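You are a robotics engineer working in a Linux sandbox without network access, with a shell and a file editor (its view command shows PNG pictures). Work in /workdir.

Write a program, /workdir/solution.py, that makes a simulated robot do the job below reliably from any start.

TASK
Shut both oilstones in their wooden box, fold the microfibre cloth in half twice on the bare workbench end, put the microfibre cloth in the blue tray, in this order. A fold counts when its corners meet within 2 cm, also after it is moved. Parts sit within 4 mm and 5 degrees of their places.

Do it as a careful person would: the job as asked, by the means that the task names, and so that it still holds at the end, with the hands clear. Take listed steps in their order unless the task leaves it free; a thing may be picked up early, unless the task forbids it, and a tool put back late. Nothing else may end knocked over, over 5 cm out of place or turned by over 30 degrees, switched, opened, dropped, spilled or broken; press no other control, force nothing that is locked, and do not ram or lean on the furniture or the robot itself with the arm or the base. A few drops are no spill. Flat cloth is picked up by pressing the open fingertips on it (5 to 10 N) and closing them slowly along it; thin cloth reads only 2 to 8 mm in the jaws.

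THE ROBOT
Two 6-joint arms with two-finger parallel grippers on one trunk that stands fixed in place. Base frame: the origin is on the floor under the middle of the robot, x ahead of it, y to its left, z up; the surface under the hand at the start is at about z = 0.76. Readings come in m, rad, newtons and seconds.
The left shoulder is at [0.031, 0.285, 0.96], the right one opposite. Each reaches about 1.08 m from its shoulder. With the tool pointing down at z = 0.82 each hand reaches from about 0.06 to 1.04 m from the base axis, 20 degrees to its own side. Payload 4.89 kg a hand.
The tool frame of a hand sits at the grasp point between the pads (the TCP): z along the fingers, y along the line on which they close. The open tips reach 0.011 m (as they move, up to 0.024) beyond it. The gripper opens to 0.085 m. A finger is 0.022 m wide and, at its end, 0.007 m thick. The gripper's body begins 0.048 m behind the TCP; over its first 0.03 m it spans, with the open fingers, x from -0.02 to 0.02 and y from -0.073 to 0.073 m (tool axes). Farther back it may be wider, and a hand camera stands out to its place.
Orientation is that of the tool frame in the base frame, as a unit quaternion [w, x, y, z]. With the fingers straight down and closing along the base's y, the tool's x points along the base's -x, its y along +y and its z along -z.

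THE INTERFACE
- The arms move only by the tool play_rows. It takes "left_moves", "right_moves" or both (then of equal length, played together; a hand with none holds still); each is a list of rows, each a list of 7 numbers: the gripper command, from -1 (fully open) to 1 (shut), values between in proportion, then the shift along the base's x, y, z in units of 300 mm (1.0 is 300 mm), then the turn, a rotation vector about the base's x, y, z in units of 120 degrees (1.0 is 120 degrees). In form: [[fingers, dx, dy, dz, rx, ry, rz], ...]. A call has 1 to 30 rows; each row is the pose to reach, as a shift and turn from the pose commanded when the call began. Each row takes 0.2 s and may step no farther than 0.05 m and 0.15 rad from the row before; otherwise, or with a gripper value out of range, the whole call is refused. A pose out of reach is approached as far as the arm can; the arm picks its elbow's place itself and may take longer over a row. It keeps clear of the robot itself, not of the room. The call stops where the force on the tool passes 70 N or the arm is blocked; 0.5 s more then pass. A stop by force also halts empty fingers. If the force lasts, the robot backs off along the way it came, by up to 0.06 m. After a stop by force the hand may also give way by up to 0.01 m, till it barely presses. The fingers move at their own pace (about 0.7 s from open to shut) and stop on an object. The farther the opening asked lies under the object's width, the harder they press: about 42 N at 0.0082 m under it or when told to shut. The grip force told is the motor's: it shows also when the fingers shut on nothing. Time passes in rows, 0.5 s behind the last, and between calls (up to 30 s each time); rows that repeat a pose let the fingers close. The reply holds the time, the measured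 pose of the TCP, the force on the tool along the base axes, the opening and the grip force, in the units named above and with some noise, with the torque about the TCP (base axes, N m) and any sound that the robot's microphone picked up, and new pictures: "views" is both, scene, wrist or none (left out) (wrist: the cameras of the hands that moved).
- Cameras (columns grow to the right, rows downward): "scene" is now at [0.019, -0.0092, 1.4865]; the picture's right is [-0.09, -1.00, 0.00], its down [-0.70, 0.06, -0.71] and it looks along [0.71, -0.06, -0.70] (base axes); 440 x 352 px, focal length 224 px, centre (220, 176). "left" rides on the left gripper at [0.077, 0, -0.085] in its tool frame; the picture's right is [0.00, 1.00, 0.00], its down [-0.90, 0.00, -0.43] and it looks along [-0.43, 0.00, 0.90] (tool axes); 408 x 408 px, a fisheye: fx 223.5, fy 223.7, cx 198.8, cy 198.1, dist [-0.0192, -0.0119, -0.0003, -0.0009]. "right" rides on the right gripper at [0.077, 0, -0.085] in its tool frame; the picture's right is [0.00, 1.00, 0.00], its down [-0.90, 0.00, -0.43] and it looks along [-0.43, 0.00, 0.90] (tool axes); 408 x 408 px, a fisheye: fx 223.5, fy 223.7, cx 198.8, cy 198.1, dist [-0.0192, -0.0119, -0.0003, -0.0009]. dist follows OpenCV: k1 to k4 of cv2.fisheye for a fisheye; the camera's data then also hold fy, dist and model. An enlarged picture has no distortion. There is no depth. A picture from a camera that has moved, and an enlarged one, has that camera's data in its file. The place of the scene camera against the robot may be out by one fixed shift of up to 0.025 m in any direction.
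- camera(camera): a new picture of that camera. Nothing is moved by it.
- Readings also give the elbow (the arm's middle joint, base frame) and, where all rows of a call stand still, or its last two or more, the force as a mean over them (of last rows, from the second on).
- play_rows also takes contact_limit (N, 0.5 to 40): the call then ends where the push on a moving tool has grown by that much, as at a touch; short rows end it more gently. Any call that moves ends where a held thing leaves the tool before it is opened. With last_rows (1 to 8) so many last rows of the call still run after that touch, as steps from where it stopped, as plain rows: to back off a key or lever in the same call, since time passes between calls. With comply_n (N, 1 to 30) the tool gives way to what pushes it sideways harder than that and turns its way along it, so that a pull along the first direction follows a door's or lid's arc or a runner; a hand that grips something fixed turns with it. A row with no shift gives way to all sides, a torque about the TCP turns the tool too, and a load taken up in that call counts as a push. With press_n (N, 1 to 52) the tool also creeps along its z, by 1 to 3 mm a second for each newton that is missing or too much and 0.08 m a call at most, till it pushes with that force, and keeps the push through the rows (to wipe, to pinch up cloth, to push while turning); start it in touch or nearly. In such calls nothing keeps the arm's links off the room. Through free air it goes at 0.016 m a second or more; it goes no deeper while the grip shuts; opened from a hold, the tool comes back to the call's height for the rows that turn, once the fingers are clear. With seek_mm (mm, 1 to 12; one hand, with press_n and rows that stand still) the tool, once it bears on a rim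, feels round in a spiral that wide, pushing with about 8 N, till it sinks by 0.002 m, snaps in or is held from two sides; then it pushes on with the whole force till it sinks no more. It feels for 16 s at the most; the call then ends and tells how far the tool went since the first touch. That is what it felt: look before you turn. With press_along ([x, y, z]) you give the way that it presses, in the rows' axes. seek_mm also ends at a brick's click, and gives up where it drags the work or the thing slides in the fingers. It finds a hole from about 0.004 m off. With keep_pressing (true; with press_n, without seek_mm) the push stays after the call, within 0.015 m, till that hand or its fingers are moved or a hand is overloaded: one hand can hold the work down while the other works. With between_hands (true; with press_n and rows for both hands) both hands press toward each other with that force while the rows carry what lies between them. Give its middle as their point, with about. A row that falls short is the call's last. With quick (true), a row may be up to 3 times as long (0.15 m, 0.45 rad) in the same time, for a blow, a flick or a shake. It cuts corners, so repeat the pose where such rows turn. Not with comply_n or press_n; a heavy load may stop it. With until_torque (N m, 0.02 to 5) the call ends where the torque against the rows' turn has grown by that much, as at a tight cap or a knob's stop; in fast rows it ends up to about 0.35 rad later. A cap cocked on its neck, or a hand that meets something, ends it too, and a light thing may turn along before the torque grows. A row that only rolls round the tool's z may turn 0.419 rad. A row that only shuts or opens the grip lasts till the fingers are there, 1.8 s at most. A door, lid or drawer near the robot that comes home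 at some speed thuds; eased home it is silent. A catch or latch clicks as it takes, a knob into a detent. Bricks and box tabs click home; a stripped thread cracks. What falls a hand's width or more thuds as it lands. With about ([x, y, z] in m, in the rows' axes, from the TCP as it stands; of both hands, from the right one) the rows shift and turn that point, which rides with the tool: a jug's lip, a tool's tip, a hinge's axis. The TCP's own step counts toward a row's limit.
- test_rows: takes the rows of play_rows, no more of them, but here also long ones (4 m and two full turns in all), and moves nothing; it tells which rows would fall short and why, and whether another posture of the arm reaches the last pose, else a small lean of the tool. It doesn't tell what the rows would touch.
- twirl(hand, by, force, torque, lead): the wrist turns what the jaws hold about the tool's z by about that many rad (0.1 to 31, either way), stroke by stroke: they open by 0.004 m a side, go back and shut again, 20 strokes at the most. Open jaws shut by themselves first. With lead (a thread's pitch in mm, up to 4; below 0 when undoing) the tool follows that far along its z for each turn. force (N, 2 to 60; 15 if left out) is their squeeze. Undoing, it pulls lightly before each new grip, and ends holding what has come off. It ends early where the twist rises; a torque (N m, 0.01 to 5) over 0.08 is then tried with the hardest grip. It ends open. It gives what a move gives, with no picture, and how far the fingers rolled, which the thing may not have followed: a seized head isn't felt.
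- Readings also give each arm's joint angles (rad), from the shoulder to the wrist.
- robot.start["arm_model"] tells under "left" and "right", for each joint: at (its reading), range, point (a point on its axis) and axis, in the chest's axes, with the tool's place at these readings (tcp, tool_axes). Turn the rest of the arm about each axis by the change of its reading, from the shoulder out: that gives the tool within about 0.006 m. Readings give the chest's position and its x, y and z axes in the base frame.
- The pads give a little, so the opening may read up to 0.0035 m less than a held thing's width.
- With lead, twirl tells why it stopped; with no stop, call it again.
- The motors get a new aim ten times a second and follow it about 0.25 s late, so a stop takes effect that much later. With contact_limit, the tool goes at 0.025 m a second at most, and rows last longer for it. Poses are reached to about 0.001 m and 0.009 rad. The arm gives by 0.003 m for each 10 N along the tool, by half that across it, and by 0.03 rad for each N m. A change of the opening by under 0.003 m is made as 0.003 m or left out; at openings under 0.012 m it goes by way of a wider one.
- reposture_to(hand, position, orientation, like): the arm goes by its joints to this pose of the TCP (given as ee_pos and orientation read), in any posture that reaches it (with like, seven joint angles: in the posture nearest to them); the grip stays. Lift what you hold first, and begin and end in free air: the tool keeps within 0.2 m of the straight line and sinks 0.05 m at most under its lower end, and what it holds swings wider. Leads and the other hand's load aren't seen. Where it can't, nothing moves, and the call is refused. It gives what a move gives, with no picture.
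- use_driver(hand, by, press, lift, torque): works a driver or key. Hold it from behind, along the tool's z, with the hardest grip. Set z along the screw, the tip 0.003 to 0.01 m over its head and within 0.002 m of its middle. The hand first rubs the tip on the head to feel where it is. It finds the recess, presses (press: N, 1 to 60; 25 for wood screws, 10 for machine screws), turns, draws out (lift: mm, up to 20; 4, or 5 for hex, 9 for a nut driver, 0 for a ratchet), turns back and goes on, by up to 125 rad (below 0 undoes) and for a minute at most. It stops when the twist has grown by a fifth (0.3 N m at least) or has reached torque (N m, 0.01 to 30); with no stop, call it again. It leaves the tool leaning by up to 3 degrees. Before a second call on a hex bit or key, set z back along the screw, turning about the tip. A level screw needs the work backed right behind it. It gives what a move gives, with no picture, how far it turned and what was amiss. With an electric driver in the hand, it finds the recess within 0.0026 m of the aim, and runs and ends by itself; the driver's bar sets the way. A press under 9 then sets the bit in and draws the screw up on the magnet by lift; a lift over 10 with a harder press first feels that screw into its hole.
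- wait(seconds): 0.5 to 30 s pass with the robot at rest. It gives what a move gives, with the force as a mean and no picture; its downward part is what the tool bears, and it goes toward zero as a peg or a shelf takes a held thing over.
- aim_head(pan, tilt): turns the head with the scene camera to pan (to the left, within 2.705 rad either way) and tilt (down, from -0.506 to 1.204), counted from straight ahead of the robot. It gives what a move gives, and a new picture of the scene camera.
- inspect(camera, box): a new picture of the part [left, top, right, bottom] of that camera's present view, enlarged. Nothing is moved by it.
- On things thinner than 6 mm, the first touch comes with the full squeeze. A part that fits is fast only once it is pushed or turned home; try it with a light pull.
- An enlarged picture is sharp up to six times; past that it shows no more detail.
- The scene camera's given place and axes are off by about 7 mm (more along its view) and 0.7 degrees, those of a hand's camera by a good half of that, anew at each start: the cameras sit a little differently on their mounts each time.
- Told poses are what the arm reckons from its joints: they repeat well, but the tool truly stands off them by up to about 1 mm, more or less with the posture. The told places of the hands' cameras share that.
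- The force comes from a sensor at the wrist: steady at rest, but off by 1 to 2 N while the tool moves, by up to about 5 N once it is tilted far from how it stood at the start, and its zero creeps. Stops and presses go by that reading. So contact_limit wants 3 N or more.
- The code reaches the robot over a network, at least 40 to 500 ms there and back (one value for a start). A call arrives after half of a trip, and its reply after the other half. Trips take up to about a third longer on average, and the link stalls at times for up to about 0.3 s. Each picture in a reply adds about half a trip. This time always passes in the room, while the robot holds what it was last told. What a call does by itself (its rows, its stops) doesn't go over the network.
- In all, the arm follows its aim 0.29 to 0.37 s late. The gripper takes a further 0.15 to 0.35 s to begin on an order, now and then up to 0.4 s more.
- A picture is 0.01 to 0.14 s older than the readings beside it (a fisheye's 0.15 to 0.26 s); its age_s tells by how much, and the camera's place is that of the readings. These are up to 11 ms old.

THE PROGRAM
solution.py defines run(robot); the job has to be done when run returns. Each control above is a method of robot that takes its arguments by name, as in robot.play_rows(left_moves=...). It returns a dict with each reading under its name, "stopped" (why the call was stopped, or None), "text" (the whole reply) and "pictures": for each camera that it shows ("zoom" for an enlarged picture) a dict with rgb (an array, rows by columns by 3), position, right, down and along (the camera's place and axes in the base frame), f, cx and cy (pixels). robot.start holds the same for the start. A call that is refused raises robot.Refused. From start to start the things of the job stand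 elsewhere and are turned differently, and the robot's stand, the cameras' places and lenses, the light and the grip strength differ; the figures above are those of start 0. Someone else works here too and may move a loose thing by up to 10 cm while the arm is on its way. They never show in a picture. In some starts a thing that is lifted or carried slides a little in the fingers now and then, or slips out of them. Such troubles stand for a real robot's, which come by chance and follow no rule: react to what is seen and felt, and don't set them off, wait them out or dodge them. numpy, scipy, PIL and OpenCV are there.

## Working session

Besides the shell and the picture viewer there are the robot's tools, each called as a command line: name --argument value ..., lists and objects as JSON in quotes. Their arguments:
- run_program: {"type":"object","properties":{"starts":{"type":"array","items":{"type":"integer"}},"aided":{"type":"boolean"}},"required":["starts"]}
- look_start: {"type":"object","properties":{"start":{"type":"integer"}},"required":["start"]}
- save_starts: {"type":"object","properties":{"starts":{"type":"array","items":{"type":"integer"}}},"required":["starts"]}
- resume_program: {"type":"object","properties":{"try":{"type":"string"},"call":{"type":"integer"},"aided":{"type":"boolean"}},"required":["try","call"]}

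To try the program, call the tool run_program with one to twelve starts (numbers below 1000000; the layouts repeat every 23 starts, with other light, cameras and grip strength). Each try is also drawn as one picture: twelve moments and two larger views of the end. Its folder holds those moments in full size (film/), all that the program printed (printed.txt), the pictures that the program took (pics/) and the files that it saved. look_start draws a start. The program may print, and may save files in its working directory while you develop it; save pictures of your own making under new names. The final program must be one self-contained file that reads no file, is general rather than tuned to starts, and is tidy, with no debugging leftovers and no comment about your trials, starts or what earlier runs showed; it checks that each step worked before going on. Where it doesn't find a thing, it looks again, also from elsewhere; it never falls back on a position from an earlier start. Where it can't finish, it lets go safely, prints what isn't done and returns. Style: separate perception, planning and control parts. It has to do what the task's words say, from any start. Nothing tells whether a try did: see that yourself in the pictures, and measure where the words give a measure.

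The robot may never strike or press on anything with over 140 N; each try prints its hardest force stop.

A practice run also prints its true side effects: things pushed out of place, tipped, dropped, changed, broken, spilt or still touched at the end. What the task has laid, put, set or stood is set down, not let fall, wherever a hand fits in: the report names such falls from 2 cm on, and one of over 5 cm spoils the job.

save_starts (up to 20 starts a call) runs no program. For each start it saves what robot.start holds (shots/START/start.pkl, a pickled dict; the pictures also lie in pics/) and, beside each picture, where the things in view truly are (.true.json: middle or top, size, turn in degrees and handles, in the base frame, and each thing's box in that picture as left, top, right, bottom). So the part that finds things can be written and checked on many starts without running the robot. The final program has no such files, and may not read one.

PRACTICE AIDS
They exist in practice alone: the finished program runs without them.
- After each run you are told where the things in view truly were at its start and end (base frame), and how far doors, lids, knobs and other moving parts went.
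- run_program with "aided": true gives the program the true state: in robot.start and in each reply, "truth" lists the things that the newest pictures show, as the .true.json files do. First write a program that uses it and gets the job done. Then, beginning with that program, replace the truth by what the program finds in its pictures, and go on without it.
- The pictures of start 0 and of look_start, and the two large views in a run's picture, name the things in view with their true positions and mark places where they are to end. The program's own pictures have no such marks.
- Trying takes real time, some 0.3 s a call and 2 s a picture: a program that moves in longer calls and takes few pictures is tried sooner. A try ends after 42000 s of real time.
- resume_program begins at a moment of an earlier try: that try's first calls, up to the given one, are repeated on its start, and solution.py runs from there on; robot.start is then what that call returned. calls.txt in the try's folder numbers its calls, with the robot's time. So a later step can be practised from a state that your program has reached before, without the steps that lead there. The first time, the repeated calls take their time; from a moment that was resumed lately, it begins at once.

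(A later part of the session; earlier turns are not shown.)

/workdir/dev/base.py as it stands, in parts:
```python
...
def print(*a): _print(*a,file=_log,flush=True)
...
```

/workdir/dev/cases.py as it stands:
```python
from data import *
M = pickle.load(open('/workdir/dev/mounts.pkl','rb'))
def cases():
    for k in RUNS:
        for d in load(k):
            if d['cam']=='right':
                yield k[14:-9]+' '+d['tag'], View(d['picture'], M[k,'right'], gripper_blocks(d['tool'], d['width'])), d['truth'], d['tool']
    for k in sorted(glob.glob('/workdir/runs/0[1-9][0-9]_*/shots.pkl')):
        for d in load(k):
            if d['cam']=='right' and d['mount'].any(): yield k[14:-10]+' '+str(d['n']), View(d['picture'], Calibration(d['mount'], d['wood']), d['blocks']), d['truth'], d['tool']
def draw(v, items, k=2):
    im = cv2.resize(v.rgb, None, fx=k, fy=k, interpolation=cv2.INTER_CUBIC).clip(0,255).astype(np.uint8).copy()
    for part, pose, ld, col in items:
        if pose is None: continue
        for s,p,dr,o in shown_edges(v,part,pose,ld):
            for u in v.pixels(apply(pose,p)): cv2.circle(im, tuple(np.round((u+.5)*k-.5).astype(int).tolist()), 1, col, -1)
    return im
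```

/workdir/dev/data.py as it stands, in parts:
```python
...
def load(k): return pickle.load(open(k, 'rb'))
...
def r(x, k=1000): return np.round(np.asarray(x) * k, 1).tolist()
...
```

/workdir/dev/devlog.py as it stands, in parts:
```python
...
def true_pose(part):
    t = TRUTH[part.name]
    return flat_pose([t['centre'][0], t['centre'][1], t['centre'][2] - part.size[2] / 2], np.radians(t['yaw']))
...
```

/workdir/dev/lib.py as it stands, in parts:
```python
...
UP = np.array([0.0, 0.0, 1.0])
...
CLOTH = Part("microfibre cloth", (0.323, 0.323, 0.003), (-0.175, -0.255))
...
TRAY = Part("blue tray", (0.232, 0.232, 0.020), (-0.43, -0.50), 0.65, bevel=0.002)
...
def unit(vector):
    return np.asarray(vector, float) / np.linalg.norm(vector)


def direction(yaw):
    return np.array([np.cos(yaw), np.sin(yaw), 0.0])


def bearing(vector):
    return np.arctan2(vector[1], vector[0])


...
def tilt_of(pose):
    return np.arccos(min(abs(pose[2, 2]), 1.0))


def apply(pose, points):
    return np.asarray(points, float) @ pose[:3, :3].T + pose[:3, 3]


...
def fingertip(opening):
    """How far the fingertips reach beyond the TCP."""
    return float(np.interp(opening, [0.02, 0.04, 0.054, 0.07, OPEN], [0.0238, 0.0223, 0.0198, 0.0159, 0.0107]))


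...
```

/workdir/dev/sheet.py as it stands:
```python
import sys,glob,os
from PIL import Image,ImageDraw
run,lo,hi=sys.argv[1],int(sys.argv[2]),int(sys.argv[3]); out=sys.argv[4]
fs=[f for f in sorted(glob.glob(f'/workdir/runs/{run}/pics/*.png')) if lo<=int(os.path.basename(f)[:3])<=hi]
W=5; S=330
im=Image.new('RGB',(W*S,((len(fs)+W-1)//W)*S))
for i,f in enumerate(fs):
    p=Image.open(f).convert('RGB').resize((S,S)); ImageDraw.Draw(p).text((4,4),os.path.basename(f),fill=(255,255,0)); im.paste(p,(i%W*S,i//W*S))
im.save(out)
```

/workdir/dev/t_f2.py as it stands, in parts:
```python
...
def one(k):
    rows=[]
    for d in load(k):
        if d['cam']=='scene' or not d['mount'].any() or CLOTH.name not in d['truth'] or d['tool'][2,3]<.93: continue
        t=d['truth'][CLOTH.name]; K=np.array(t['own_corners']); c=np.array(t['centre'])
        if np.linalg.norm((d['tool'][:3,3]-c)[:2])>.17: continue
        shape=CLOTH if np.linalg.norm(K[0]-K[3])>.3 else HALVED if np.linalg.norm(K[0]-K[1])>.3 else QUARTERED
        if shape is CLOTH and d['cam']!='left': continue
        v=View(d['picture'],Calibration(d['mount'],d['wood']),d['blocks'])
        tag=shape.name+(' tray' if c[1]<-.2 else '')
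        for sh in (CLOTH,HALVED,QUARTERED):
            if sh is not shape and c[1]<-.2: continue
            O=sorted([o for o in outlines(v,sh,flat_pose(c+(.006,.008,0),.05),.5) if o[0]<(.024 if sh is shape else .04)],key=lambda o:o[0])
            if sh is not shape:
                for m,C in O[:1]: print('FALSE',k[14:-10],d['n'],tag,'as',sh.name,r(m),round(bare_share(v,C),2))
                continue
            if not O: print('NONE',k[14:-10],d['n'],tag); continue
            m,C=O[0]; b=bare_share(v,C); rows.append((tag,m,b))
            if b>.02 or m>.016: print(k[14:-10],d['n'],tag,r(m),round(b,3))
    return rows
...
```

run_program --starts '[23017,23025,23026,23027,23028,23029,23030,23031,23032,23033,23034,23035]'

```text
start 23017: the program ran to its end; ended at 272 s after 130 calls; force stops 0; side effects: none; picture: runs/045_start23017/film.png
truly, at the start (base frame, m): wooden box middle [0.897, -0.083, 0.769], turned 92.0 degrees; long oilstone middle [0.651, -0.268, 0.776], turned -85.0 degrees; short oilstone middle [0.658, -0.371, 0.776], turned -85.0 degrees; wooden lid middle [0.753, -0.308, 0.775], turned -89.0 degrees; microfibre cloth middle [0.705, 0.196, 0.763], its own corners [[0.533, 0.359, 0.763], [0.544, 0.036, 0.764], [0.867, 0.04, 0.763], [0.856, 0.362, 0.765]], 100% lying open; bare workbench end top [0.71, -0.04, 0.76], turned -90.0 degrees; hone tray top [0.703, -0.316, 0.764], turned -87.0 degrees; blue tray middle [0.703, -0.316, 0.77], turned -87.0 degrees
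truly, at the end (base frame, m): wooden box middle [0.898, -0.085, 0.769], turned 92.0 degrees; wooden lid middle [0.899, -0.085, 0.789], turned -87.0 degrees; microfibre cloth middle [0.697, -0.318, 0.777], its own corners [[0.771, -0.236, 0.774], [0.769, -0.231, 0.78], [0.772, -0.239, 0.789], [0.771, -0.239, 0.768]], 26% lying open; bare workbench end top [0.71, -0.04, 0.76], turned -90.0 degrees; hone tray top [0.703, -0.316, 0.764], turned -87.0 degrees; blue tray middle [0.703, -0.316, 0.77], turned -87.0 degrees; charger clip jaw middle [0.81, 0.419, 0.772], turned to -0.0 degrees (shut 0.0, open 22.0); charger clip middle [0.811, 0.417, 0.766], turned -80.0 degrees; charger lead middle [0.782, 0.533, 0.786]
truly, parts that move: charger clip jaw turns from 0 (shut) to 22 (open) degrees: -0 at the start, -0 to -0 on the way, -0 at the end
All done.

start 23025: the program ran to its end; ended at 270 s after 130 calls; force stops 0; side effects: none; picture: runs/045_start23025/film.png
truly, at the start (base frame, m): wooden box middle [0.877, -0.127, 0.769], turned 65.0 degrees; long oilstone middle [0.594, -0.26, 0.776], turned -82.0 degrees; short oilstone middle [0.608, -0.362, 0.776], turned -82.0 degrees; wooden lid middle [0.699, -0.294, 0.775], turned -86.0 degrees; microfibre cloth middle [0.736, 0.16, 0.763], its own corners [[0.557, 0.315, 0.763], [0.582, -0.007, 0.764], [0.904, 0.011, 0.763], [0.88, 0.333, 0.765]], 100% lying open; bare workbench end top [0.71, -0.04, 0.76], turned -90.0 degrees; hone tray top [0.65, -0.304, 0.764], turned -84.0 degrees; blue tray middle [0.65, -0.304, 0.77], turned -84.0 degrees
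truly, at the end (base frame, m): wooden box middle [0.877, -0.128, 0.769], turned 65.0 degrees; wooden lid middle [0.877, -0.127, 0.789], turned -115.0 degrees; microfibre cloth middle [0.646, -0.305, 0.777], its own corners [[0.718, -0.219, 0.776], [0.716, -0.219, 0.782], [0.718, -0.227, 0.789], [0.717, -0.221, 0.768]], 26% lying open; bare workbench end top [0.71, -0.04, 0.76], turned -90.0 degrees; hone tray top [0.65, -0.304, 0.764], turned -84.0 degrees; blue tray middle [0.65, -0.304, 0.77], turned -84.0 degrees; charger clip jaw middle [0.81, 0.419, 0.772], turned to -0.0 degrees (shut 0.0, open 22.0); charger clip middle [0.811, 0.417, 0.766], turned -80.0 degrees; charger lead middle [0.782, 0.533, 0.786]
truly, parts that move: charger clip jaw turns from 0 (shut) to 22 (open) degrees: -0 at the start, -0 to -0 on the way, -0 at the end
All done.

start 23026: the program ran to its end; ended at 270 s after 130 calls; force stops 0; side effects: none; picture: runs/045_start23026/film.png
truly, at the start (base frame, m): wooden box middle [0.828, -0.281, 0.769], turned -92.0 degrees; long oilstone middle [0.664, -0.276, 0.776], turned 171.0 degrees; short oilstone middle [0.563, -0.259, 0.776], turned 171.0 degrees; wooden lid middle [0.602, -0.366, 0.775], turned 167.0 degrees; microfibre cloth middle [0.664, 0.077, 0.763], its own corners [[0.493, 0.241, 0.763], [0.502, -0.082, 0.764], [0.825, -0.08, 0.763], [0.816, 0.243, 0.765]], 100% lying open; bare workbench end top [0.66, -0.09, 0.76], turned -90.0 degrees; hone tray top [0.606, -0.316, 0.764], turned 169.0 degrees; blue tray middle [0.606, -0.316, 0.77], turned 169.0 degrees
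truly, at the end (base frame, m): wooden box middle [0.829, -0.281, 0.769], turned -91.0 degrees; wooden lid middle [0.829, -0.281, 0.789], turned -92.0 degrees; microfibre cloth middle [0.603, -0.313, 0.777], its own corners [[0.697, -0.252, 0.777], [0.694, -0.249, 0.783], [0.694, -0.258, 0.789], [0.699, -0.258, 0.769]], 27% lying open; bare workbench end top [0.66, -0.09, 0.76], turned -90.0 degrees; hone tray top [0.606, -0.316, 0.764], turned 169.0 degrees; blue tray middle [0.606, -0.316, 0.77], turned 169.0 degrees; charger clip jaw middle [0.76, 0.37, 0.772], turned to -0.0 degrees (shut 0.0, open 22.0); charger lead middle [0.732, 0.483, 0.786]; charger clip middle [0.761, 0.367, 0.766], turned -80.0 degrees; old water pump middle [0.665, 0.661, 0.84], turned -90.0 degrees; old battery charger middle [0.848, 0.475, 0.827], turned -80.0 degrees
truly, parts that move: charger clip jaw turns from 0 (shut) to 22 (open) degrees: -0 at the start, -0 to -0 on the way, -0 at the end
All done.

start 23027: the program ran to its end; ended at 297 s after 132 calls; force stops 0; side effects: none; picture: runs/045_start23027/film.png
truly, at the start (base frame, m): wooden box middle [0.941, -0.167, 0.769], turned -3.0 degrees; long oilstone middle [0.821, -0.322, 0.776], turned -173.0 degrees; short oilstone middle [0.718, -0.333, 0.776], turned -173.0 degrees; wooden lid middle [0.785, -0.426, 0.775], turned -177.0 degrees; microfibre cloth middle [0.787, 0.144, 0.763], its own corners [[0.62, 0.312, 0.763], [0.621, -0.011, 0.764], [0.944, -0.017, 0.763], [0.943, 0.306, 0.765]], 100% lying open; bare workbench end top [0.81, -0.09, 0.76], turned -90.0 degrees; hone tray top [0.775, -0.377, 0.764], turned -175.0 degrees; blue tray middle [0.775, -0.377, 0.77],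 turned -175.0 degrees
truly, at the end (base frame, m): wooden box middle [0.941, -0.166, 0.769], turned -3.0 degrees; wooden lid middle [0.942, -0.166, 0.789], turned 177.0 degrees; microfibre cloth middle [0.769, -0.383, 0.777], its own corners [[0.832, -0.294, 0.773], [0.829, -0.284, 0.777], [0.83, -0.289, 0.786], [0.828, -0.299, 0.767]], 27% lying open; bare workbench end top [0.81, -0.09, 0.76], turned -90.0 degrees; hone tray top [0.775, -0.377, 0.764], turned -175.0 degrees; blue tray middle [0.775, -0.377, 0.77], turned -175.0 degrees
truly, parts that move: charger clip jaw turns from 0 (shut) to 22 (open) degrees: -0 at the start, -0 to -0 on the way, -0 at the end
All done.

start 23028: the program ran to its end; ended at 274 s after 132 calls; force stops 0; side effects: none; picture: runs/045_start23028/film.png
truly, at the start (base frame, m): wooden box middle [0.873, -0.029, 0.769], turned -7.0 degrees; long oilstone middle [0.6, -0.264, 0.776], turned -91.0 degrees; short oilstone middle [0.597, -0.367, 0.776], turned -91.0 degrees; wooden lid middle [0.698, -0.314, 0.775], turned -95.0 degrees; microfibre cloth middle [0.727, 0.191, 0.763], its own corners [[0.556, 0.355, 0.763], [0.565, 0.031, 0.764], [0.888, 0.034, 0.763], [0.879, 0.357, 0.765]], 100% lying open; bare workbench end top [0.71, -0.04, 0.76], turned -90.0 degrees; hone tray top [0.648, -0.317, 0.764], turned -93.0 degrees; blue tray middle [0.648, -0.317, 0.77], turned -93.0 degrees
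truly, at the end (base frame, m): wooden box middle [0.873, -0.028, 0.769], turned -7.0 degrees; wooden lid middle [0.874, -0.027, 0.789], turned 174.0 degrees; microfibre cloth middle [0.641, -0.313, 0.777], its own corners [[0.725, -0.238, 0.774], [0.723, -0.239, 0.78], [0.727, -0.247, 0.787], [0.728, -0.242, 0.769]], 27% lying open; bare workbench end top [0.71, -0.04, 0.76], turned -90.0 degrees; hone tray top [0.648, -0.317, 0.764], turned -93.0 degrees; blue tray middle [0.648, -0.317, 0.77], turned -93.0 degrees; charger clip jaw middle [0.81, 0.42, 0.772], turned to -0.0 degrees (shut 0.0, open 22.0); charger clip middle [0.811, 0.417, 0.766], turned -80.0 degrees; charger lead middle [0.782, 0.533, 0.786]
truly, parts that move: charger clip jaw turns from 0 (shut) to 22 (open) degrees: -0 at the start, -0 to -0 on the way, -0 at the end
All done.

start 23029: the program ran to its end; ended at 272 s after 130 calls; force stops 0; side effects: none; picture: runs/045_start23029/film.png
truly, at the start (base frame, m): wooden box middle [0.911, -0.178, 0.769], turned -90.0 degrees; long oilstone middle [0.592, -0.269, 0.776], turned -85.0 degrees; short oilstone middle [0.6, -0.372, 0.776], turned -85.0 degrees; wooden lid middle [0.695, -0.308, 0.775], turned -89.0 degrees; microfibre cloth middle [0.683, 0.15, 0.763], its own corners [[0.513, 0.315, 0.763], [0.52, -0.009, 0.764], [0.843, -0.008, 0.763], [0.836, 0.315, 0.765]], 100% lying open; bare workbench end top [0.71, -0.04, 0.76], turned -90.0 degrees; hone tray top [0.645, -0.316, 0.764], turned -87.0 degrees; blue tray middle [0.645, -0.316, 0.77], turned -87.0 degrees
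truly, at the end (base frame, m): wooden box middle [0.911, -0.178, 0.769], turned -90.0 degrees; wooden lid middle [0.912, -0.179, 0.789], turned -90.0 degrees; microfibre cloth middle [0.639, -0.319, 0.777], its own corners [[0.714, -0.231, 0.775], [0.71, -0.232, 0.78], [0.713, -0.24, 0.787], [0.711, -0.236, 0.768]], 27% lying open; bare workbench end top [0.71, -0.04, 0.76], turned -90.0 degrees; hone tray top [0.645, -0.316, 0.764], turned -87.0 degrees; blue tray middle [0.645, -0.316, 0.77], turned -87.0 degrees; charger clip jaw middle [0.81, 0.42, 0.772], turned to -0.0 degrees (shut 0.0, open 22.0); charger clip middle [0.811, 0.417, 0.766], turned -80.0 degrees; charger lead middle [0.782, 0.533, 0.786]
truly, parts that move: charger clip jaw turns from 0 (shut) to 22 (open) degrees: -0 at the start, -0 to -0 on the way, -0 at the end
All done.

start 23030: the program ran to its end; ended at 322 s after 130 calls; force stops 0; side effects: none; picture: runs/045_start23030/film.png
truly, at the start (base frame, m): wooden box middle [0.938, -0.178, 0.769], turned -102.0 degrees; long oilstone middle [0.658, -0.265, 0.776], turned -88.0 degrees; short oilstone middle [0.66, -0.368, 0.776], turned -88.0 degrees; wooden lid middle [0.758, -0.31, 0.775], turned -92.0 degrees; microfibre cloth middle [0.837, 0.182, 0.763], its own corners [[0.659, 0.338, 0.763], [0.682, 0.016, 0.764], [1.005, 0.032, 0.763], [0.982, 0.354, 0.765]], 100% lying open; bare workbench end top [0.76, -0.04, 0.76], turned -90.0 degrees; hone tray top [0.708, -0.315, 0.764], turned -90.0 degrees; blue tray middle [0.708, -0.315, 0.77], turned -90.0 degrees
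truly, at the end (base frame, m): wooden box middle [0.939, -0.178, 0.769], turned -102.0 degrees; wooden lid middle [0.94, -0.179, 0.789], turned -102.0 degrees; microfibre cloth middle [0.702, -0.32, 0.777], its own corners [[0.784, -0.243, 0.773], [0.785, -0.24, 0.779], [0.784, -0.248, 0.787], [0.78, -0.248, 0.767]], 27% lying open; bare workbench end top [0.76, -0.04, 0.76], turned -90.0 degrees; hone tray top [0.708, -0.315, 0.764], turned -90.0 degrees; blue tray middle [0.708, -0.315, 0.77], turned -90.0 degrees
truly, parts that move: charger clip jaw turns from 0 (shut) to 22 (open) degrees: -0 at the start, -0 to -0 on the way, -0 at the end
All done.

start 23031: the program ran to its end; ended at 277 s after 142 calls; force stops 0; side effects: none; picture: runs/045_start23031/film.png
truly, at the start (base frame, m): wooden box middle [0.819, -0.128, 0.769], turned -23.0 degrees; long oilstone middle [0.506, -0.384, 0.776], turned 7.0 degrees; short oilstone middle [0.608, -0.372, 0.776], turned 7.0 degrees; wooden lid middle [0.541, -0.28, 0.775], turned 3.0 degrees; microfibre cloth middle [0.601, 0.135, 0.763], its own corners [[0.441, 0.31, 0.763], [0.429, -0.014, 0.764], [0.751, -0.032, 0.763], [0.763, 0.29, 0.765]], 100% lying open; bare workbench end top [0.61, -0.04, 0.76], turned -90.0 degrees; hone tray top [0.551, -0.329, 0.764], turned 5.0 degrees; blue tray middle [0.551, -0.329, 0.77], turned 5.0 degrees
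truly, at the end (base frame, m): wooden box middle [0.819, -0.127, 0.769], turned -23.0 degrees; wooden lid middle [0.82, -0.126, 0.789], turned -23.0 degrees; microfibre cloth middle [0.545, -0.329, 0.777], its own corners [[0.618, -0.241, 0.775], [0.615, -0.242, 0.78], [0.618, -0.251, 0.788], [0.617, -0.247, 0.768]], 26% lying open; bare workbench end top [0.61, -0.04, 0.76], turned -90.0 degrees; hone tray top [0.551, -0.329, 0.764], turned 5.0 degrees; blue tray middle [0.551, -0.329, 0.77], turned 5.0 degrees; charger clip jaw middle [0.71, 0.419, 0.772], turned to -0.0 degrees (shut 0.0, open 22.0); charger clip middle [0.711, 0.417, 0.766], turned -80.0 degrees; charger lead middle [0.682, 0.533, 0.786]; old battery charger middle [0.798, 0.524, 0.827], turned -80.0 degrees
truly, parts that move: charger clip jaw turns from 0 (shut) to 22 (open) degrees: -0 at the start, -0 to -0 on the way, -0 at the end
All done.

start 23032: the program ran to its end; ended at 324 s after 142 calls; force stops 0; side effects: none; picture: runs/045_start23032/film.png
truly, at the start (base frame, m): wooden box middle [0.888, -0.106, 0.769], turned 10.0 degrees; long oilstone middle [0.651, -0.276, 0.776], turned -88.0 degrees; short oilstone middle [0.654, -0.379, 0.776], turned -88.0 degrees; wooden lid middle [0.751, -0.32, 0.775], turned -92.0 degrees; microfibre cloth middle [0.825, 0.169, 0.763], its own corners [[0.667, 0.345, 0.763], [0.651, 0.022, 0.764], [0.974, 0.0, 0.763], [0.989, 0.323, 0.765]], 100% lying open; bare workbench end top [0.76, -0.04, 0.76], turned -90.0 degrees; hone tray top [0.701, -0.326, 0.764], turned -90.0 degrees; blue tray middle [0.701, -0.326, 0.77], turned -90.0 degrees
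truly, at the end (base frame, m): wooden box middle [0.889, -0.106, 0.769], turned 10.0 degrees; wooden lid middle [0.889, -0.106, 0.789], turned -170.0 degrees; microfibre cloth middle [0.696, -0.332, 0.777], its own corners [[0.77, -0.247, 0.774], [0.763, -0.241, 0.779], [0.766, -0.248, 0.786], [0.767, -0.251, 0.768]], 27% lying open; bare workbench end top [0.76, -0.04, 0.76], turned -90.0 degrees; hone tray top [0.701, -0.326, 0.764], turned -90.0 degrees; blue tray middle [0.701, -0.326, 0.77], turned -90.0 degrees
truly, parts that move: charger clip jaw turns from 0 (shut) to 22 (open) degrees: -0 at the start, -0 to -0 on the way, -0 at the end
All done.

start 23033: the program ran to its end; ended at 301 s after 134 calls; force stops 0; side effects: none; picture: runs/045_start23033/film.png
truly, at the start (base frame, m): wooden box middle [0.846, -0.085, 0.769], turned 56.0 degrees; long oilstone middle [0.63, -0.271, 0.776], turned -87.0 degrees; short oilstone middle [0.633, -0.374, 0.776], turned -87.0 degrees; wooden lid middle [0.731, -0.314, 0.775], turned -91.0 degrees; microfibre cloth middle [0.732, 0.2, 0.763], its own corners [[0.556, 0.359, 0.763], [0.575, 0.036, 0.764], [0.897, 0.048, 0.763], [0.879, 0.37, 0.765]], 100% lying open; bare workbench end top [0.71, -0.04, 0.76], turned -90.0 degrees; hone tray top [0.681, -0.32, 0.764], turned -89.0 degrees; blue tray middle [0.681, -0.32, 0.77], turned -89.0 degrees
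truly, at the end (base frame, m): wooden box middle [0.847, -0.085, 0.769], turned 55.0 degrees; wooden lid middle [0.847, -0.085, 0.789], turned -124.0 degrees; microfibre cloth middle [0.675, -0.323, 0.777], its own corners [[0.755, -0.239, 0.776], [0.749, -0.239, 0.78], [0.75, -0.247, 0.787], [0.752, -0.246, 0.768]], 26% lying open; bare workbench end top [0.71, -0.04, 0.76], turned -90.0 degrees; hone tray top [0.681, -0.32, 0.764], turned -89.0 degrees; blue tray middle [0.681, -0.32, 0.77], turned -89.0 degrees; charger clip jaw middle [0.81, 0.42, 0.772], turned to -0.0 degrees (shut 0.0, open 22.0); charger clip middle [0.811, 0.417, 0.766], turned -80.0 degrees; charger lead middle [0.782, 0.533, 0.786]
truly, parts that move: charger clip jaw turns from 0 (shut) to 22 (open) degrees: -0 at the start, -0 to -0 on the way, -0 at the end
All done.

start 23034: the program ran to its end; ended at 288 s after 130 calls; force stops 0; side effects: none; picture: runs/045_start23034/film.png
truly, at the start (base frame, m): wooden box middle [0.913, -0.071, 0.769], turned -75.0 degrees; long oilstone middle [0.664, -0.268, 0.776], turned -87.0 degrees; short oilstone middle [0.667, -0.371, 0.776], turned -87.0 degrees; wooden lid middle [0.765, -0.312, 0.775], turned -91.0 degrees; microfibre cloth middle [0.817, 0.199, 0.763], its own corners [[0.643, 0.36, 0.763], [0.658, 0.037, 0.764], [0.981, 0.045, 0.763], [0.966, 0.367, 0.765]], 100% lying open; bare workbench end top [0.76, -0.04, 0.76], turned -90.0 degrees; hone tray top [0.715, -0.317, 0.764], turned -89.0 degrees; blue tray middle [0.715, -0.317, 0.77], turned -89.0 degrees
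truly, at the end (base frame, m): wooden box middle [0.912, -0.071, 0.769], turned -75.0 degrees; wooden lid middle [0.912, -0.071, 0.789], turned -75.0 degrees; microfibre cloth middle [0.706, -0.324, 0.777], its own corners [[0.785, -0.25, 0.772], [0.779, -0.235, 0.77], [0.779, -0.237, 0.782], [0.783, -0.256, 0.767]], 27% lying open; bare workbench end top [0.76, -0.04, 0.76], turned -90.0 degrees; hone tray top [0.715, -0.317, 0.764], turned -89.0 degrees; blue tray middle [0.715, -0.317, 0.77], turned -89.0 degrees
truly, parts that move: charger clip jaw turns from 0 (shut) to 22 (open) degrees: -0 at the start, -0 to -0 on the way, -0 at the end
All done.

start 23035: the program ran to its end; ended at 267 s after 132 calls; force stops 0; side effects: none; picture: runs/045_start23035/film.png
truly, at the start (base frame, m): wooden box middle [0.897, -0.137, 0.769], turned -12.0 degrees; long oilstone middle [0.875, -0.343, 0.776], turned -168.0 degrees; short oilstone middle [0.774, -0.364, 0.776], turned -168.0 degrees; wooden lid middle [0.848, -0.45, 0.775], turned -172.0 degrees; microfibre cloth middle [0.805, 0.072, 0.763], its own corners [[0.63, 0.232, 0.763], [0.647, -0.091, 0.764], [0.97, -0.081, 0.763], [0.953, 0.241, 0.765]], 100% lying open; bare workbench end top [0.76, -0.14, 0.76], turned -90.0 degrees; hone tray top [0.835, -0.401, 0.764], turned -170.0 degrees
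truly, at the end (base frame, m): wooden box middle [0.898, -0.137, 0.769], turned -12.0 degrees; wooden lid middle [0.898, -0.137, 0.789], turned 167.0 degrees; microfibre cloth middle [0.832, -0.407, 0.777], its own corners [[0.896, -0.314, 0.775], [0.895, -0.313, 0.785], [0.895, -0.322, 0.79], [0.892, -0.319, 0.768]], 26% lying open; bare workbench end top [0.76, -0.14, 0.76], turned -90.0 degrees; hone tray top [0.835, -0.401, 0.764], turned -170.0 degrees; charger lead middle [0.832, 0.433, 0.786]; old water pump middle [0.765, 0.611, 0.84], turned -90.0 degrees; blue tray middle [0.835, -0.401, 0.77], turned -170.0 degrees
truly, parts that move: charger clip jaw turns from 0 (shut) to 22 (open) degrees: -0 at the start, -0 to -0 on the way, -0 at the end
All done.
```

```bash
cd /workdir && cat > dev/gaps.py <<'EOF'
import numpy as np, sys, ast
from scipy.spatial.distance import pdist
for line in sys.stdin:
    if not line.strip(): continue
    s,k=line.split(' ',1); K=np.array(ast.literal_eval(k))*1000
    d=lambda i,j: np.linalg.norm((K[i]-K[j])[:2])
    print(s,'fold1 %.0f %.0f  fold2 %.0f %.0f  any pair from above %.1f  height %.0f  3D %.1f'%(d(0,3),d(1,2),d(0,1),d(3,2),pdist(K[:,:2]).max(),np.ptp(K[:,2]),pdist(K).max()))
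EOF
python dev/gaps.py <<'EOF'
23017 [[0.771, -0.236, 0.774], [0.769, -0.231, 0.78], [0.772, -0.239, 0.789], [0.771, -0.239, 0.768]]
23025 [[0.718, -0.219, 0.776], [0.716, -0.219, 0.782], [0.718, -0.227, 0.789], [0.717, -0.221, 0.768]]
23026 [[0.697, -0.252, 0.777], [0.694, -0.249, 0.783], [0.694, -0.258, 0.789], [0.699, -0.258, 0.769]]
23027 [[0.832, -0.294, 0.773], [0.829, -0.284, 0.777], [0.83, -0.289, 0.786], [0.828, -0.299, 0.767]]
23028 [[0.725, -0.238, 0.774], [0.723, -0.239, 0.78], [0.727, -0.247, 0.787], [0.728, -0.242, 0.769]]
23029 [[0.714, -0.231, 0.775], [0.71, -0.232, 0.78], [0.713, -0.24, 0.787], [0.711, -0.236, 0.768]]
23030 [[0.784, -0.243, 0.773], [0.785, -0.24, 0.779], [0.784, -0.248, 0.787], [0.78, -0.248, 0.767]]
23031 [[0.618, -0.241, 0.775], [0.615, -0.242, 0.78], [0.618, -0.251, 0.788], [0.617, -0.247, 0.768]]
23032 [[0.77, -0.247, 0.774], [0.763, -0.241, 0.779], [0.766, -0.248, 0.786], [0.767, -0.251, 0.768]]
23033 [[0.755, -0.239, 0.776], [0.749, -0.239, 0.78], [0.75, -0.247, 0.787], [0.752, -0.246, 0.768]]
23034 [[0.785, -0.25, 0.772], [0.779, -0.235, 0.77], [0.779, -0.237, 0.782], [0.783, -0.256, 0.767]]
23035 [[0.896, -0.314, 0.775], [0.895, -0.313, 0.785], [0.895, -0.322, 0.79], [0.892, -0.319, 0.768]]
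EOF
for s in 23025 23031 23032 23034; do echo $s $(ls runs/045_start$s/pics | grep png | sed 's/.png//; s/_right/r/; s/_left/l/; s/_scene/s/' | tr '\n' ' '); done; python dev/sheet.py 045_start23034 96 170 view/x.png
```

```text
23017 fold1 3 9  fold2 5 1  any pair from above 8.5  height 21  3D 21.0
23025 fold1 2 8  fold2 2 6  any pair from above 8.2  height 21  3D 21.9
23026 fold1 6 9  fold2 4 5  any pair from above 10.3  height 20  3D 20.6
23027 fold1 6 5  fold2 10 10  any pair from above 15.0  height 19  3D 21.6
23028 fold1 5 9  fold2 2 5  any pair from above 9.2  height 18  3D 18.7
23029 fold1 6 9  fold2 4 4  any pair from above 9.1  height 19  3D 19.5
23030 fold1 6 8  fold2 3 4  any pair from above 9.4  height 20  3D 20.4
23031 fold1 6 9  fold2 3 4  any pair from above 10.0  height 20  3D 20.4
23032 fold1 5 8  fold2 9 3  any pair from above 10.8  height 18  3D 18.3
23033 fold1 8 8  fold2 6 2  any pair from above 9.4  height 19  3D 19.1
23034 fold1 6 2  fold2 16 19  any pair from above 21.4  height 15  3D 24.5
23035 fold1 6 9  fold2 1 4  any pair from above 9.0  height 22  3D 22.4
23025 000l 000r 000s 001s 005r 007r 010r 012r 015r 017r 020r 022r 030r 039r 042r 044r 052r 062r 064r 067r 074r 083r 087l 089l 092l 094l 097l 099l 100r 105l 106r 111l 112r 120l 122l 125l 129l 136l 140r 142r 144r 149r 157r 159r
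23031 000l 000r 000s 001s 005r 007r 010r 012r 015r 017r 020r 022r 029r 032r 040r 049r 051r 054r 061r 073r 075r 078r 085r 096r 100l 102l 105l 107l 110l 112l 113r 118l 119r 124l 125r 133l 135l 138l 142l 149l 152r 155r 157r 161r 170r 172r
23032 000l 000r 000s 001s 005r 007r 010r 012r 015r 017r 020r 023r 031r 040r 043r 046r 054r 066r 068r 071r 081r 083r 091r 099r 103l 105l 108l 110l 113l 115l 116r 121l 122r 127l 128r 136l 138l 141l 145l 152l 155r 158r 160r 164r 173r 175r
23034 000l 000r 000s 001s 005r 007r 010r 012r 015r 018r 021r 023r 031r 040r 043r 045r 053r 062r 065r 067r 075r 084r 088l 090l 093l 095l 098l 100l 101r 106l 107r 112l 113r 121l 123l 126l 130l 137l 140r 143r 145r 149r 158r 160r
```

View /workdir/view/x.png

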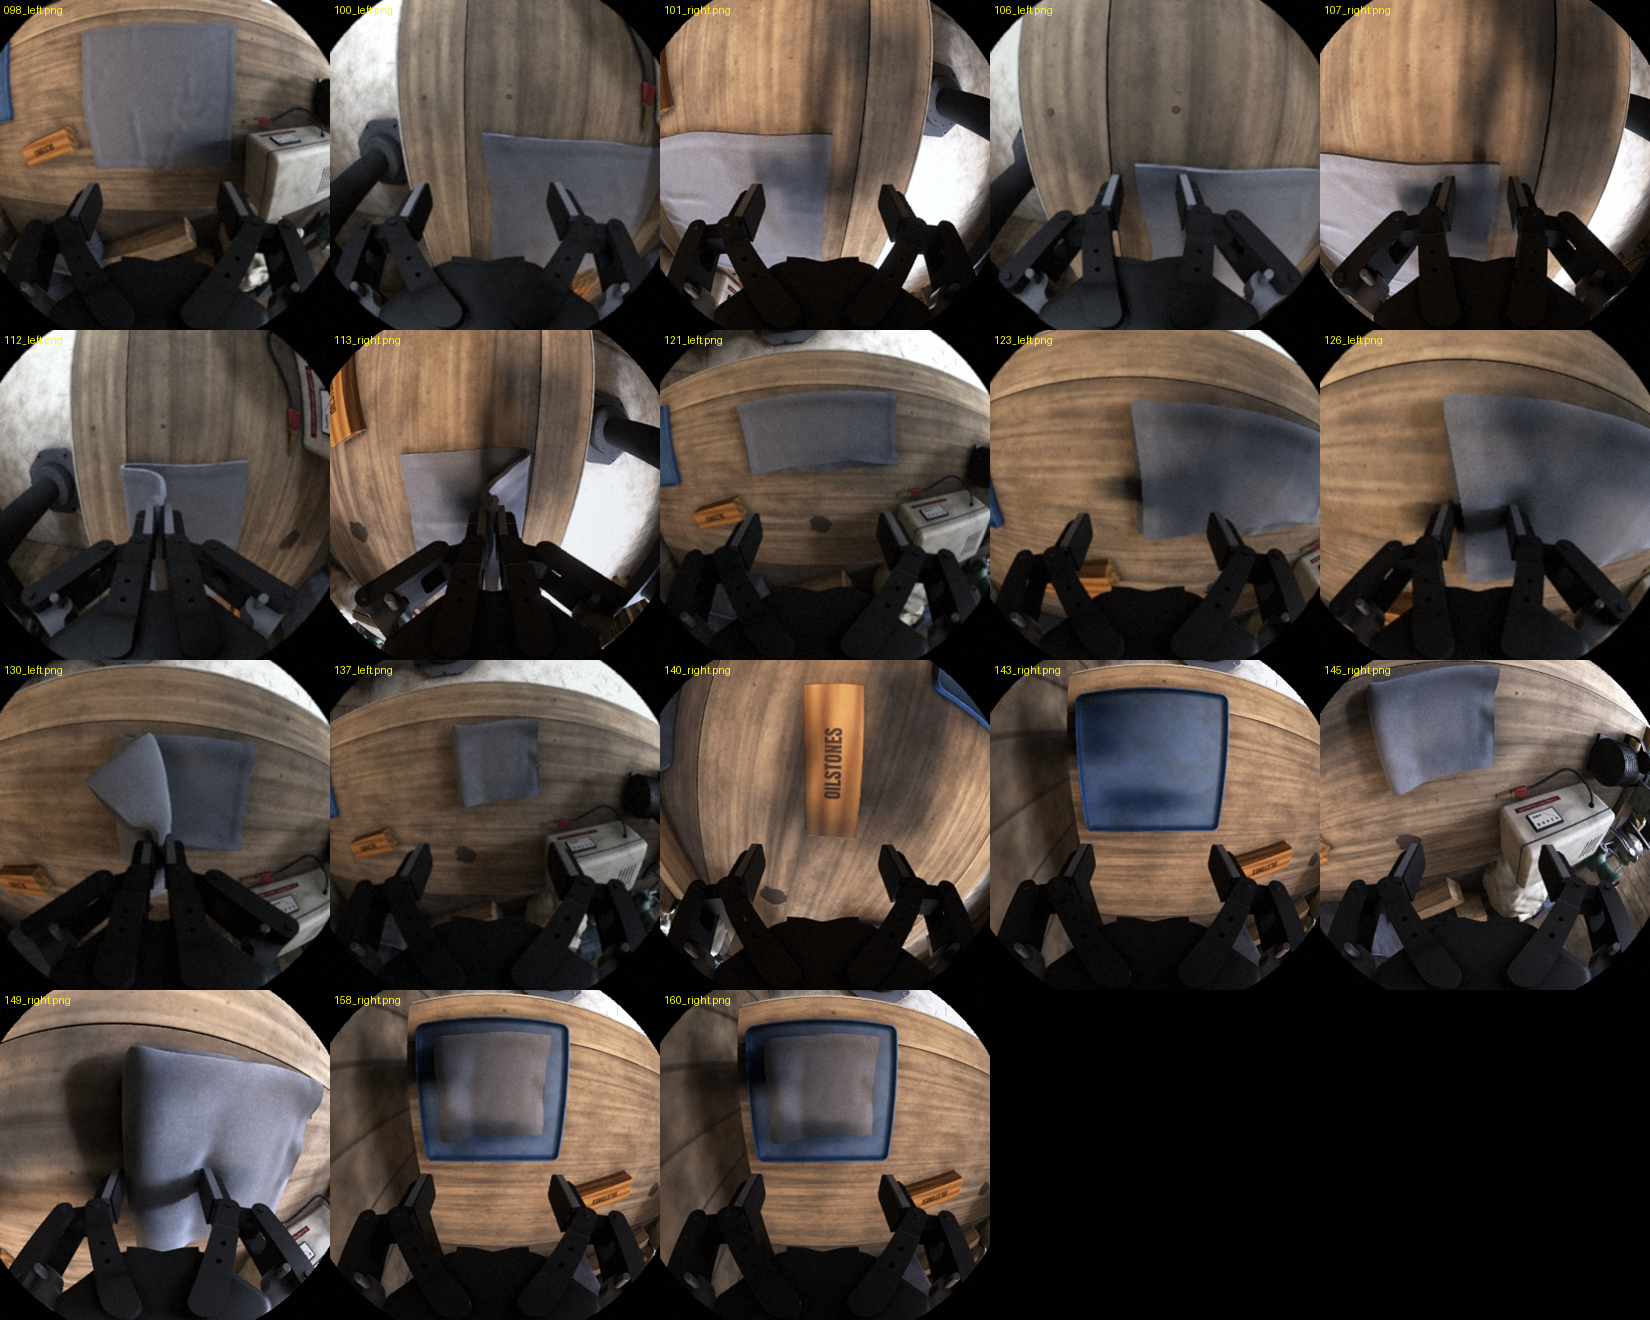

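```bash
cd /workdir/dev && cat > t_gap.py <<'EOF'
from cases import *
import sys,re
for k in sorted(sum((glob.glob(f'/workdir/runs/{x}_*/shots.pkl') for x in sys.argv[1:]),[])):
    D=[d for d in load(k) if CLOTH.name in d['truth'] and d['cam']!='scene']
    def K(d): return np.array(d['truth'][CLOTH.name]['own_corners'])
    H=[i for i,d in enumerate(D) if np.linalg.norm(K(d)[0]-K(d)[3])<.04 and np.linalg.norm(K(d)[0]-K(d)[1])>.3 and d['cam']=='left']
    if len(H)<3: continue
    i=H[-1]
    if i+3>=len(D): continue
    wide,touch,mid,after,end=D[i-2],D[i],D[i+1],D[i+2],D[-1]
    k0=K(wide); ey=unit((k0[0]+k0[3]-k0[1]-k0[2])*(1,1,0)); ex=np.cross(ey,UP)
    def gaps(d,e): q=K(d); return r([(q[1]-q[0])@e,(q[2]-q[3])@e])
    tray=true_pose(end['truth'],TRAY) if TRAY.name in end['truth'] else None
    e2=unit((K(end).mean(0)-end['truth'][CLOTH.name]['centre'])*(1,1,0)); e2=direction(bearing(e2)+np.pi/4)
    tip=lambda d: apply(d['tool'],fingertip(0)*UP)
    log=open(k.replace('shots.pkl','log.txt')).read()
    w=re.findall(r'pinched \[(.*?)\]',log)
    print(k[14:-10].ljust(15),'x %.2f'%k0[2,0],'grab in %5.1f %5.1f'%tuple(r([(tip(touch)-k0[1])@ey,(tip(touch)-k0[2])@ey])),'target moved',r((K(mid)[3]-k0[3])@ey),r((K(after)[3]-k0[3])@ey),
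          'mid tip-c3',r((tip(mid)-K(mid)[3])@ey),'tilt',r(tilt_of(mid['tool']),57.3),'after',gaps(after,ey),'end',gaps(end,e2),'w',w[1:2])
EOF
python t_gap.py 023 033 024 036 037; grep -A45 "STEP shut" ../runs/033_start70/log.txt | cut -c1-220
```

```text
023_start48     x 0.74 grab in   5.7  15.7 target moved -14.1 -11.0 mid tip-c3 -121.1 tilt 0.0 after [3.4, 2.6] end [6.5, 1.3] w ['8.1']
023_start50     x 0.81 grab in   3.6  15.6 target moved -12.0 -8.0 mid tip-c3 -120.9 tilt 0.2 after [7.0, 2.0] end [8.5, -10.3] w ['6.8']
023_start52     x 0.71 grab in   8.4  16.5 target moved -18.0 -14.0 mid tip-c3 -114.9 tilt 0.2 after [9.0, 10.9] end [5.9, -6.4] w ['8.6']
023_start56     x 0.77 grab in   4.2  14.2 target moved -14.1 -9.0 mid tip-c3 -120.6 tilt 0.3 after [3.3, 1.1] end [3.9, -4.0] w ['5.7']
023_start59     x 0.77 grab in   9.3  15.2 target moved -15.3 -14.1 mid tip-c3 -120.5 tilt 0.0 after [7.1, 4.7] end [3.9, -12.5] w ['8.4']
023_start61     x 0.71 grab in   8.3  15.3 target moved -16.0 -13.0 mid tip-c3 -119.4 tilt 0.3 after [4.0, 12.2] end [4.0, 13.0] w ['8.4']
023_start63     x 0.74 grab in   5.2  15.2 target moved -14.0 -11.0 mid tip-c3 -120.2 tilt 0.0 after [3.2, 4.3] end [4.0, 2.0] w ['8.8']
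023_start65     x 0.77 grab in   8.7  19.8 target moved -14.0 -10.0 mid tip-c3 -119.3 tilt 0.2 after [8.0, 14.0] end [8.0, -3.0] w ['8.1']
023_start66     x 0.75 grab in   7.7  16.8 target moved -15.3 -11.0 mid tip-c3 -118.6 tilt 0.1 after [2.6, -1.1] end [3.2, -4.0] w ['8.0']
023_start68     x 0.77 grab in   6.9  15.9 target moved -14.0 -11.0 mid tip-c3 -120.3 tilt 0.1 after [6.2, 2.1] end [6.9, -12.8] w ['7.5']
023_start77     x 0.62 grab in   5.1  14.0 target moved -14.0 -10.0 mid tip-c3 -121.6 tilt 0.3 after [3.0, -2.0] end [3.0, -6.1] w ['8.5']
024_start27     x 0.81 grab in   8.0  14.0 target moved -14.0 -12.0 mid tip-c3 -122.5 tilt 0.2 after [5.0, -2.0] end [7.2, -17.3] w ['7.6']
024_start29     x 0.71 grab in   8.5  17.5 target moved -17.0 -13.0 mid tip-c3 -117.8 tilt 0.2 after [5.0, 5.9] end [6.0, -8.0] w ['6.4']
024_start67     x 0.78 grab in   3.4  15.4 target moved -14.0 -10.0 mid tip-c3 -118.9 tilt 0.3 after [4.0, 6.0] end [5.1, 2.3] w ['6.9']
033_start69     x 0.78 grab in   6.7  14.7 target moved -12.0 -8.0 mid tip-c3 -125.3 tilt 0.4 after [-3.0, -5.9] end [-2.1, -5.0] w ['8.5']
033_start70     x 0.74 grab in   4.7  14.9 target moved -13.1 -11.0 mid tip-c3 -123.1 tilt 0.2 after [1.7, 0.6] end [2.3, 2.0] w ['8.1']
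033_start72     x 0.67 grab in   6.7  16.6 target moved -14.0 -10.0 mid tip-c3 -122.4 tilt 0.1 after [2.1, -1.8] end [5.6, -1.9] w ['7.9']
033_start74     x 0.73 grab in   4.2  12.3 target moved -13.0 -12.0 mid tip-c3 -126.2 tilt 0.3 after [3.1, 0.0] end [4.7, 3.0] w ['6.2']
033_start76     x 0.81 grab in   7.0  14.1 target moved -14.1 -10.1 mid tip-c3 -124.4 tilt 0.2 after [-2.8, -6.9] end [-2.1, -7.9] w ['8.1']
033_start78     x 0.78 grab in   4.4  13.5 target moved -14.0 -10.0 mid tip-c3 -124.1 tilt 0.5 after [-2.2, -3.1] end [-1.4, -3.8] w ['8.0']
033_start80     x 0.81 grab in   6.5  14.4 target moved -15.0 -11.0 mid tip-c3 -122.0 tilt 0.3 after [-2.2, -4.2] end [1.0, -0.9] w ['8.1']
033_start83     x 0.80 grab in   5.7  13.6 target moved -15.0 -11.0 mid tip-c3 -124.6 tilt 0.3 after [0.1, -3.1] end [2.0, -5.0] w ['7.6']
033_start85     x 0.83 grab in   4.6  13.6 target moved -15.1 -13.1 mid tip-c3 -122.7 tilt 0.1 after [1.2, 0.2] end [3.9, 3.8] w ['6.4']
033_start87     x 0.80 grab in   7.4  14.3 target moved -14.6 -11.4 mid tip-c3 -123.3 tilt 0.3 after [1.8, -4.1] end [4.1, -4.2] w ['8.7']
033_start88     x 0.77 grab in  10.0  19.0 target moved -14.0 -10.0 mid tip-c3 -121.2 tilt 0.2 after [3.0, 7.0] end [5.0, 7.0] w ['8.5']
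033_start90     x 0.78 grab in   7.1  15.1 target moved -15.0 -11.0 mid tip-c3 -121.9 tilt 0.1 after [-1.0, -4.0] end [2.0, -2.5] w ['8.4']
STEP shut the box 73 121.7
[76 left t=129.4]
[78 left t=132.8]
[80 left t=136.2]
[82 left t=139.6]
cal left [5.9, 2.2, -4.0, 4.3, 2.3, -4.1] [0.18 0.31]
[84 left t=145.1]
outline microfibre cloth ([[601.1, 247.6], [569.3, -76.3], [887.9, -123.1], [924.8, 205.6]], 'sides', [325.4, 322.0, 330.7, 326.3]) ('scores', (0.0, 0.82)) ('TRUE', [[606, 246, 3], [571, -76, 4], [887, -116, 7], [926, 20
[86 left t=149.5]
  sight left 0 ([601.5, 248.3], [0.4, 0.7], 'ERR', [[-4.5, 2.3]]) ('scores', (0.81, 0.86))
[87 right t=149.5]
  sight right 1 ([568.9, -75.1], [-0.4, 1.2], 'ERR', [[-2.1, 0.9]]) ('scores', (0.78, 0.89))
  touch left 3.3
  touch right 3.1
[91 left t=155.3]
  sight left 0 ([601.5, 249.3], [0.4, 1.7], 'ERR', [[-4.5, 3.3]]) ('scores', (0.78, 0.88))
[92 right t=155.3]
  sight right 1 ([568.8, -75.1], [-0.5, 1.2], 'ERR', [[-3.2, 0.9]]) ('scores', (0.75, 0.87))
  pinched [5.6, 8.7]
  carried [5.3, 8.4]
  carried [5.3, 8.4]
[96 left t=170.8]
  sight left 3 ([772.3, 230.6], [-0.4, 6.5], 'ERR', [[3.3, 1.6]]) ('scores', (0.79, 0.85))
[97 right t=170.8]
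  sight right 2 ([742.2, -93.3], [6.3, 11.4], 'ERR', [[3.2, -0.3]]) ('scores', (0.79, 0.85))
  carried [5.3, 8.4]
[103 left t=187.2]
  no microfibre cloth ('scores', (0.01, 0.82))
outline cloth folded once ([[613.9, 246.0], [577.4, -80.1], [742.0, -89.1], [772.7, 235.9]], 'sides', [328.1, 164.9, 326.5, 159.0]) ('scores', (0.06, 0.83)) ('TRUE', [[774, 236, 11], [742, -83, 13], [739, -93, 3], [775, 
[105 left t=190.3]
  sight left 2 ([745.7, -93.5], [3.7, -4.3], 'ERR', [[3.7, -10.5], [6.7, -0.5]]) ('scores', (0.7, 0.83))
  touch left 5.9
[108 left t=194.4]
  sight left 2 ([746.6, -93.6], [4.6, -4.4], 'ERR', [[4.6, -10.6], [7.6, -0.6]]) ('scores', (0.26, 0.75))
  pinched [8.1]
  carried [6.8]
[111 left t=207.4]
  sight left 3 ([773.5, 222.7], [2.3, 2.8], 'ERR', [[0.5, 0.7], [0.5, 7.7]]) ('scores', (0.62, 0.83))
  carried [7.1]
[117 left t=218.8]
  no cloth folded once ('scores', (0.01, 0.83))
outline cloth folded twice ([[611.0, 239.8], [597.8, 78.4], [770.8, 59.2], [771.3, 224.7]], 'sides', [162.0, 174.1, 165.6, 161.0]) ('scores', (0.02, 0.83)) ('TRUE', [[774, 223, 9], [771, 225, 17], [770, 218, 26], [774, 2
STEP fold the cloth twice 118 222.6
[120 right t=226.3]
spot wooden box 0.84 0.0 [861.5, -156.8, 760.0] -30.8 0.0 moved 1.0 ERR ([-0.5, 0.2, 0.0], 1.2, 0) 
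[122 right t=229.5]
```

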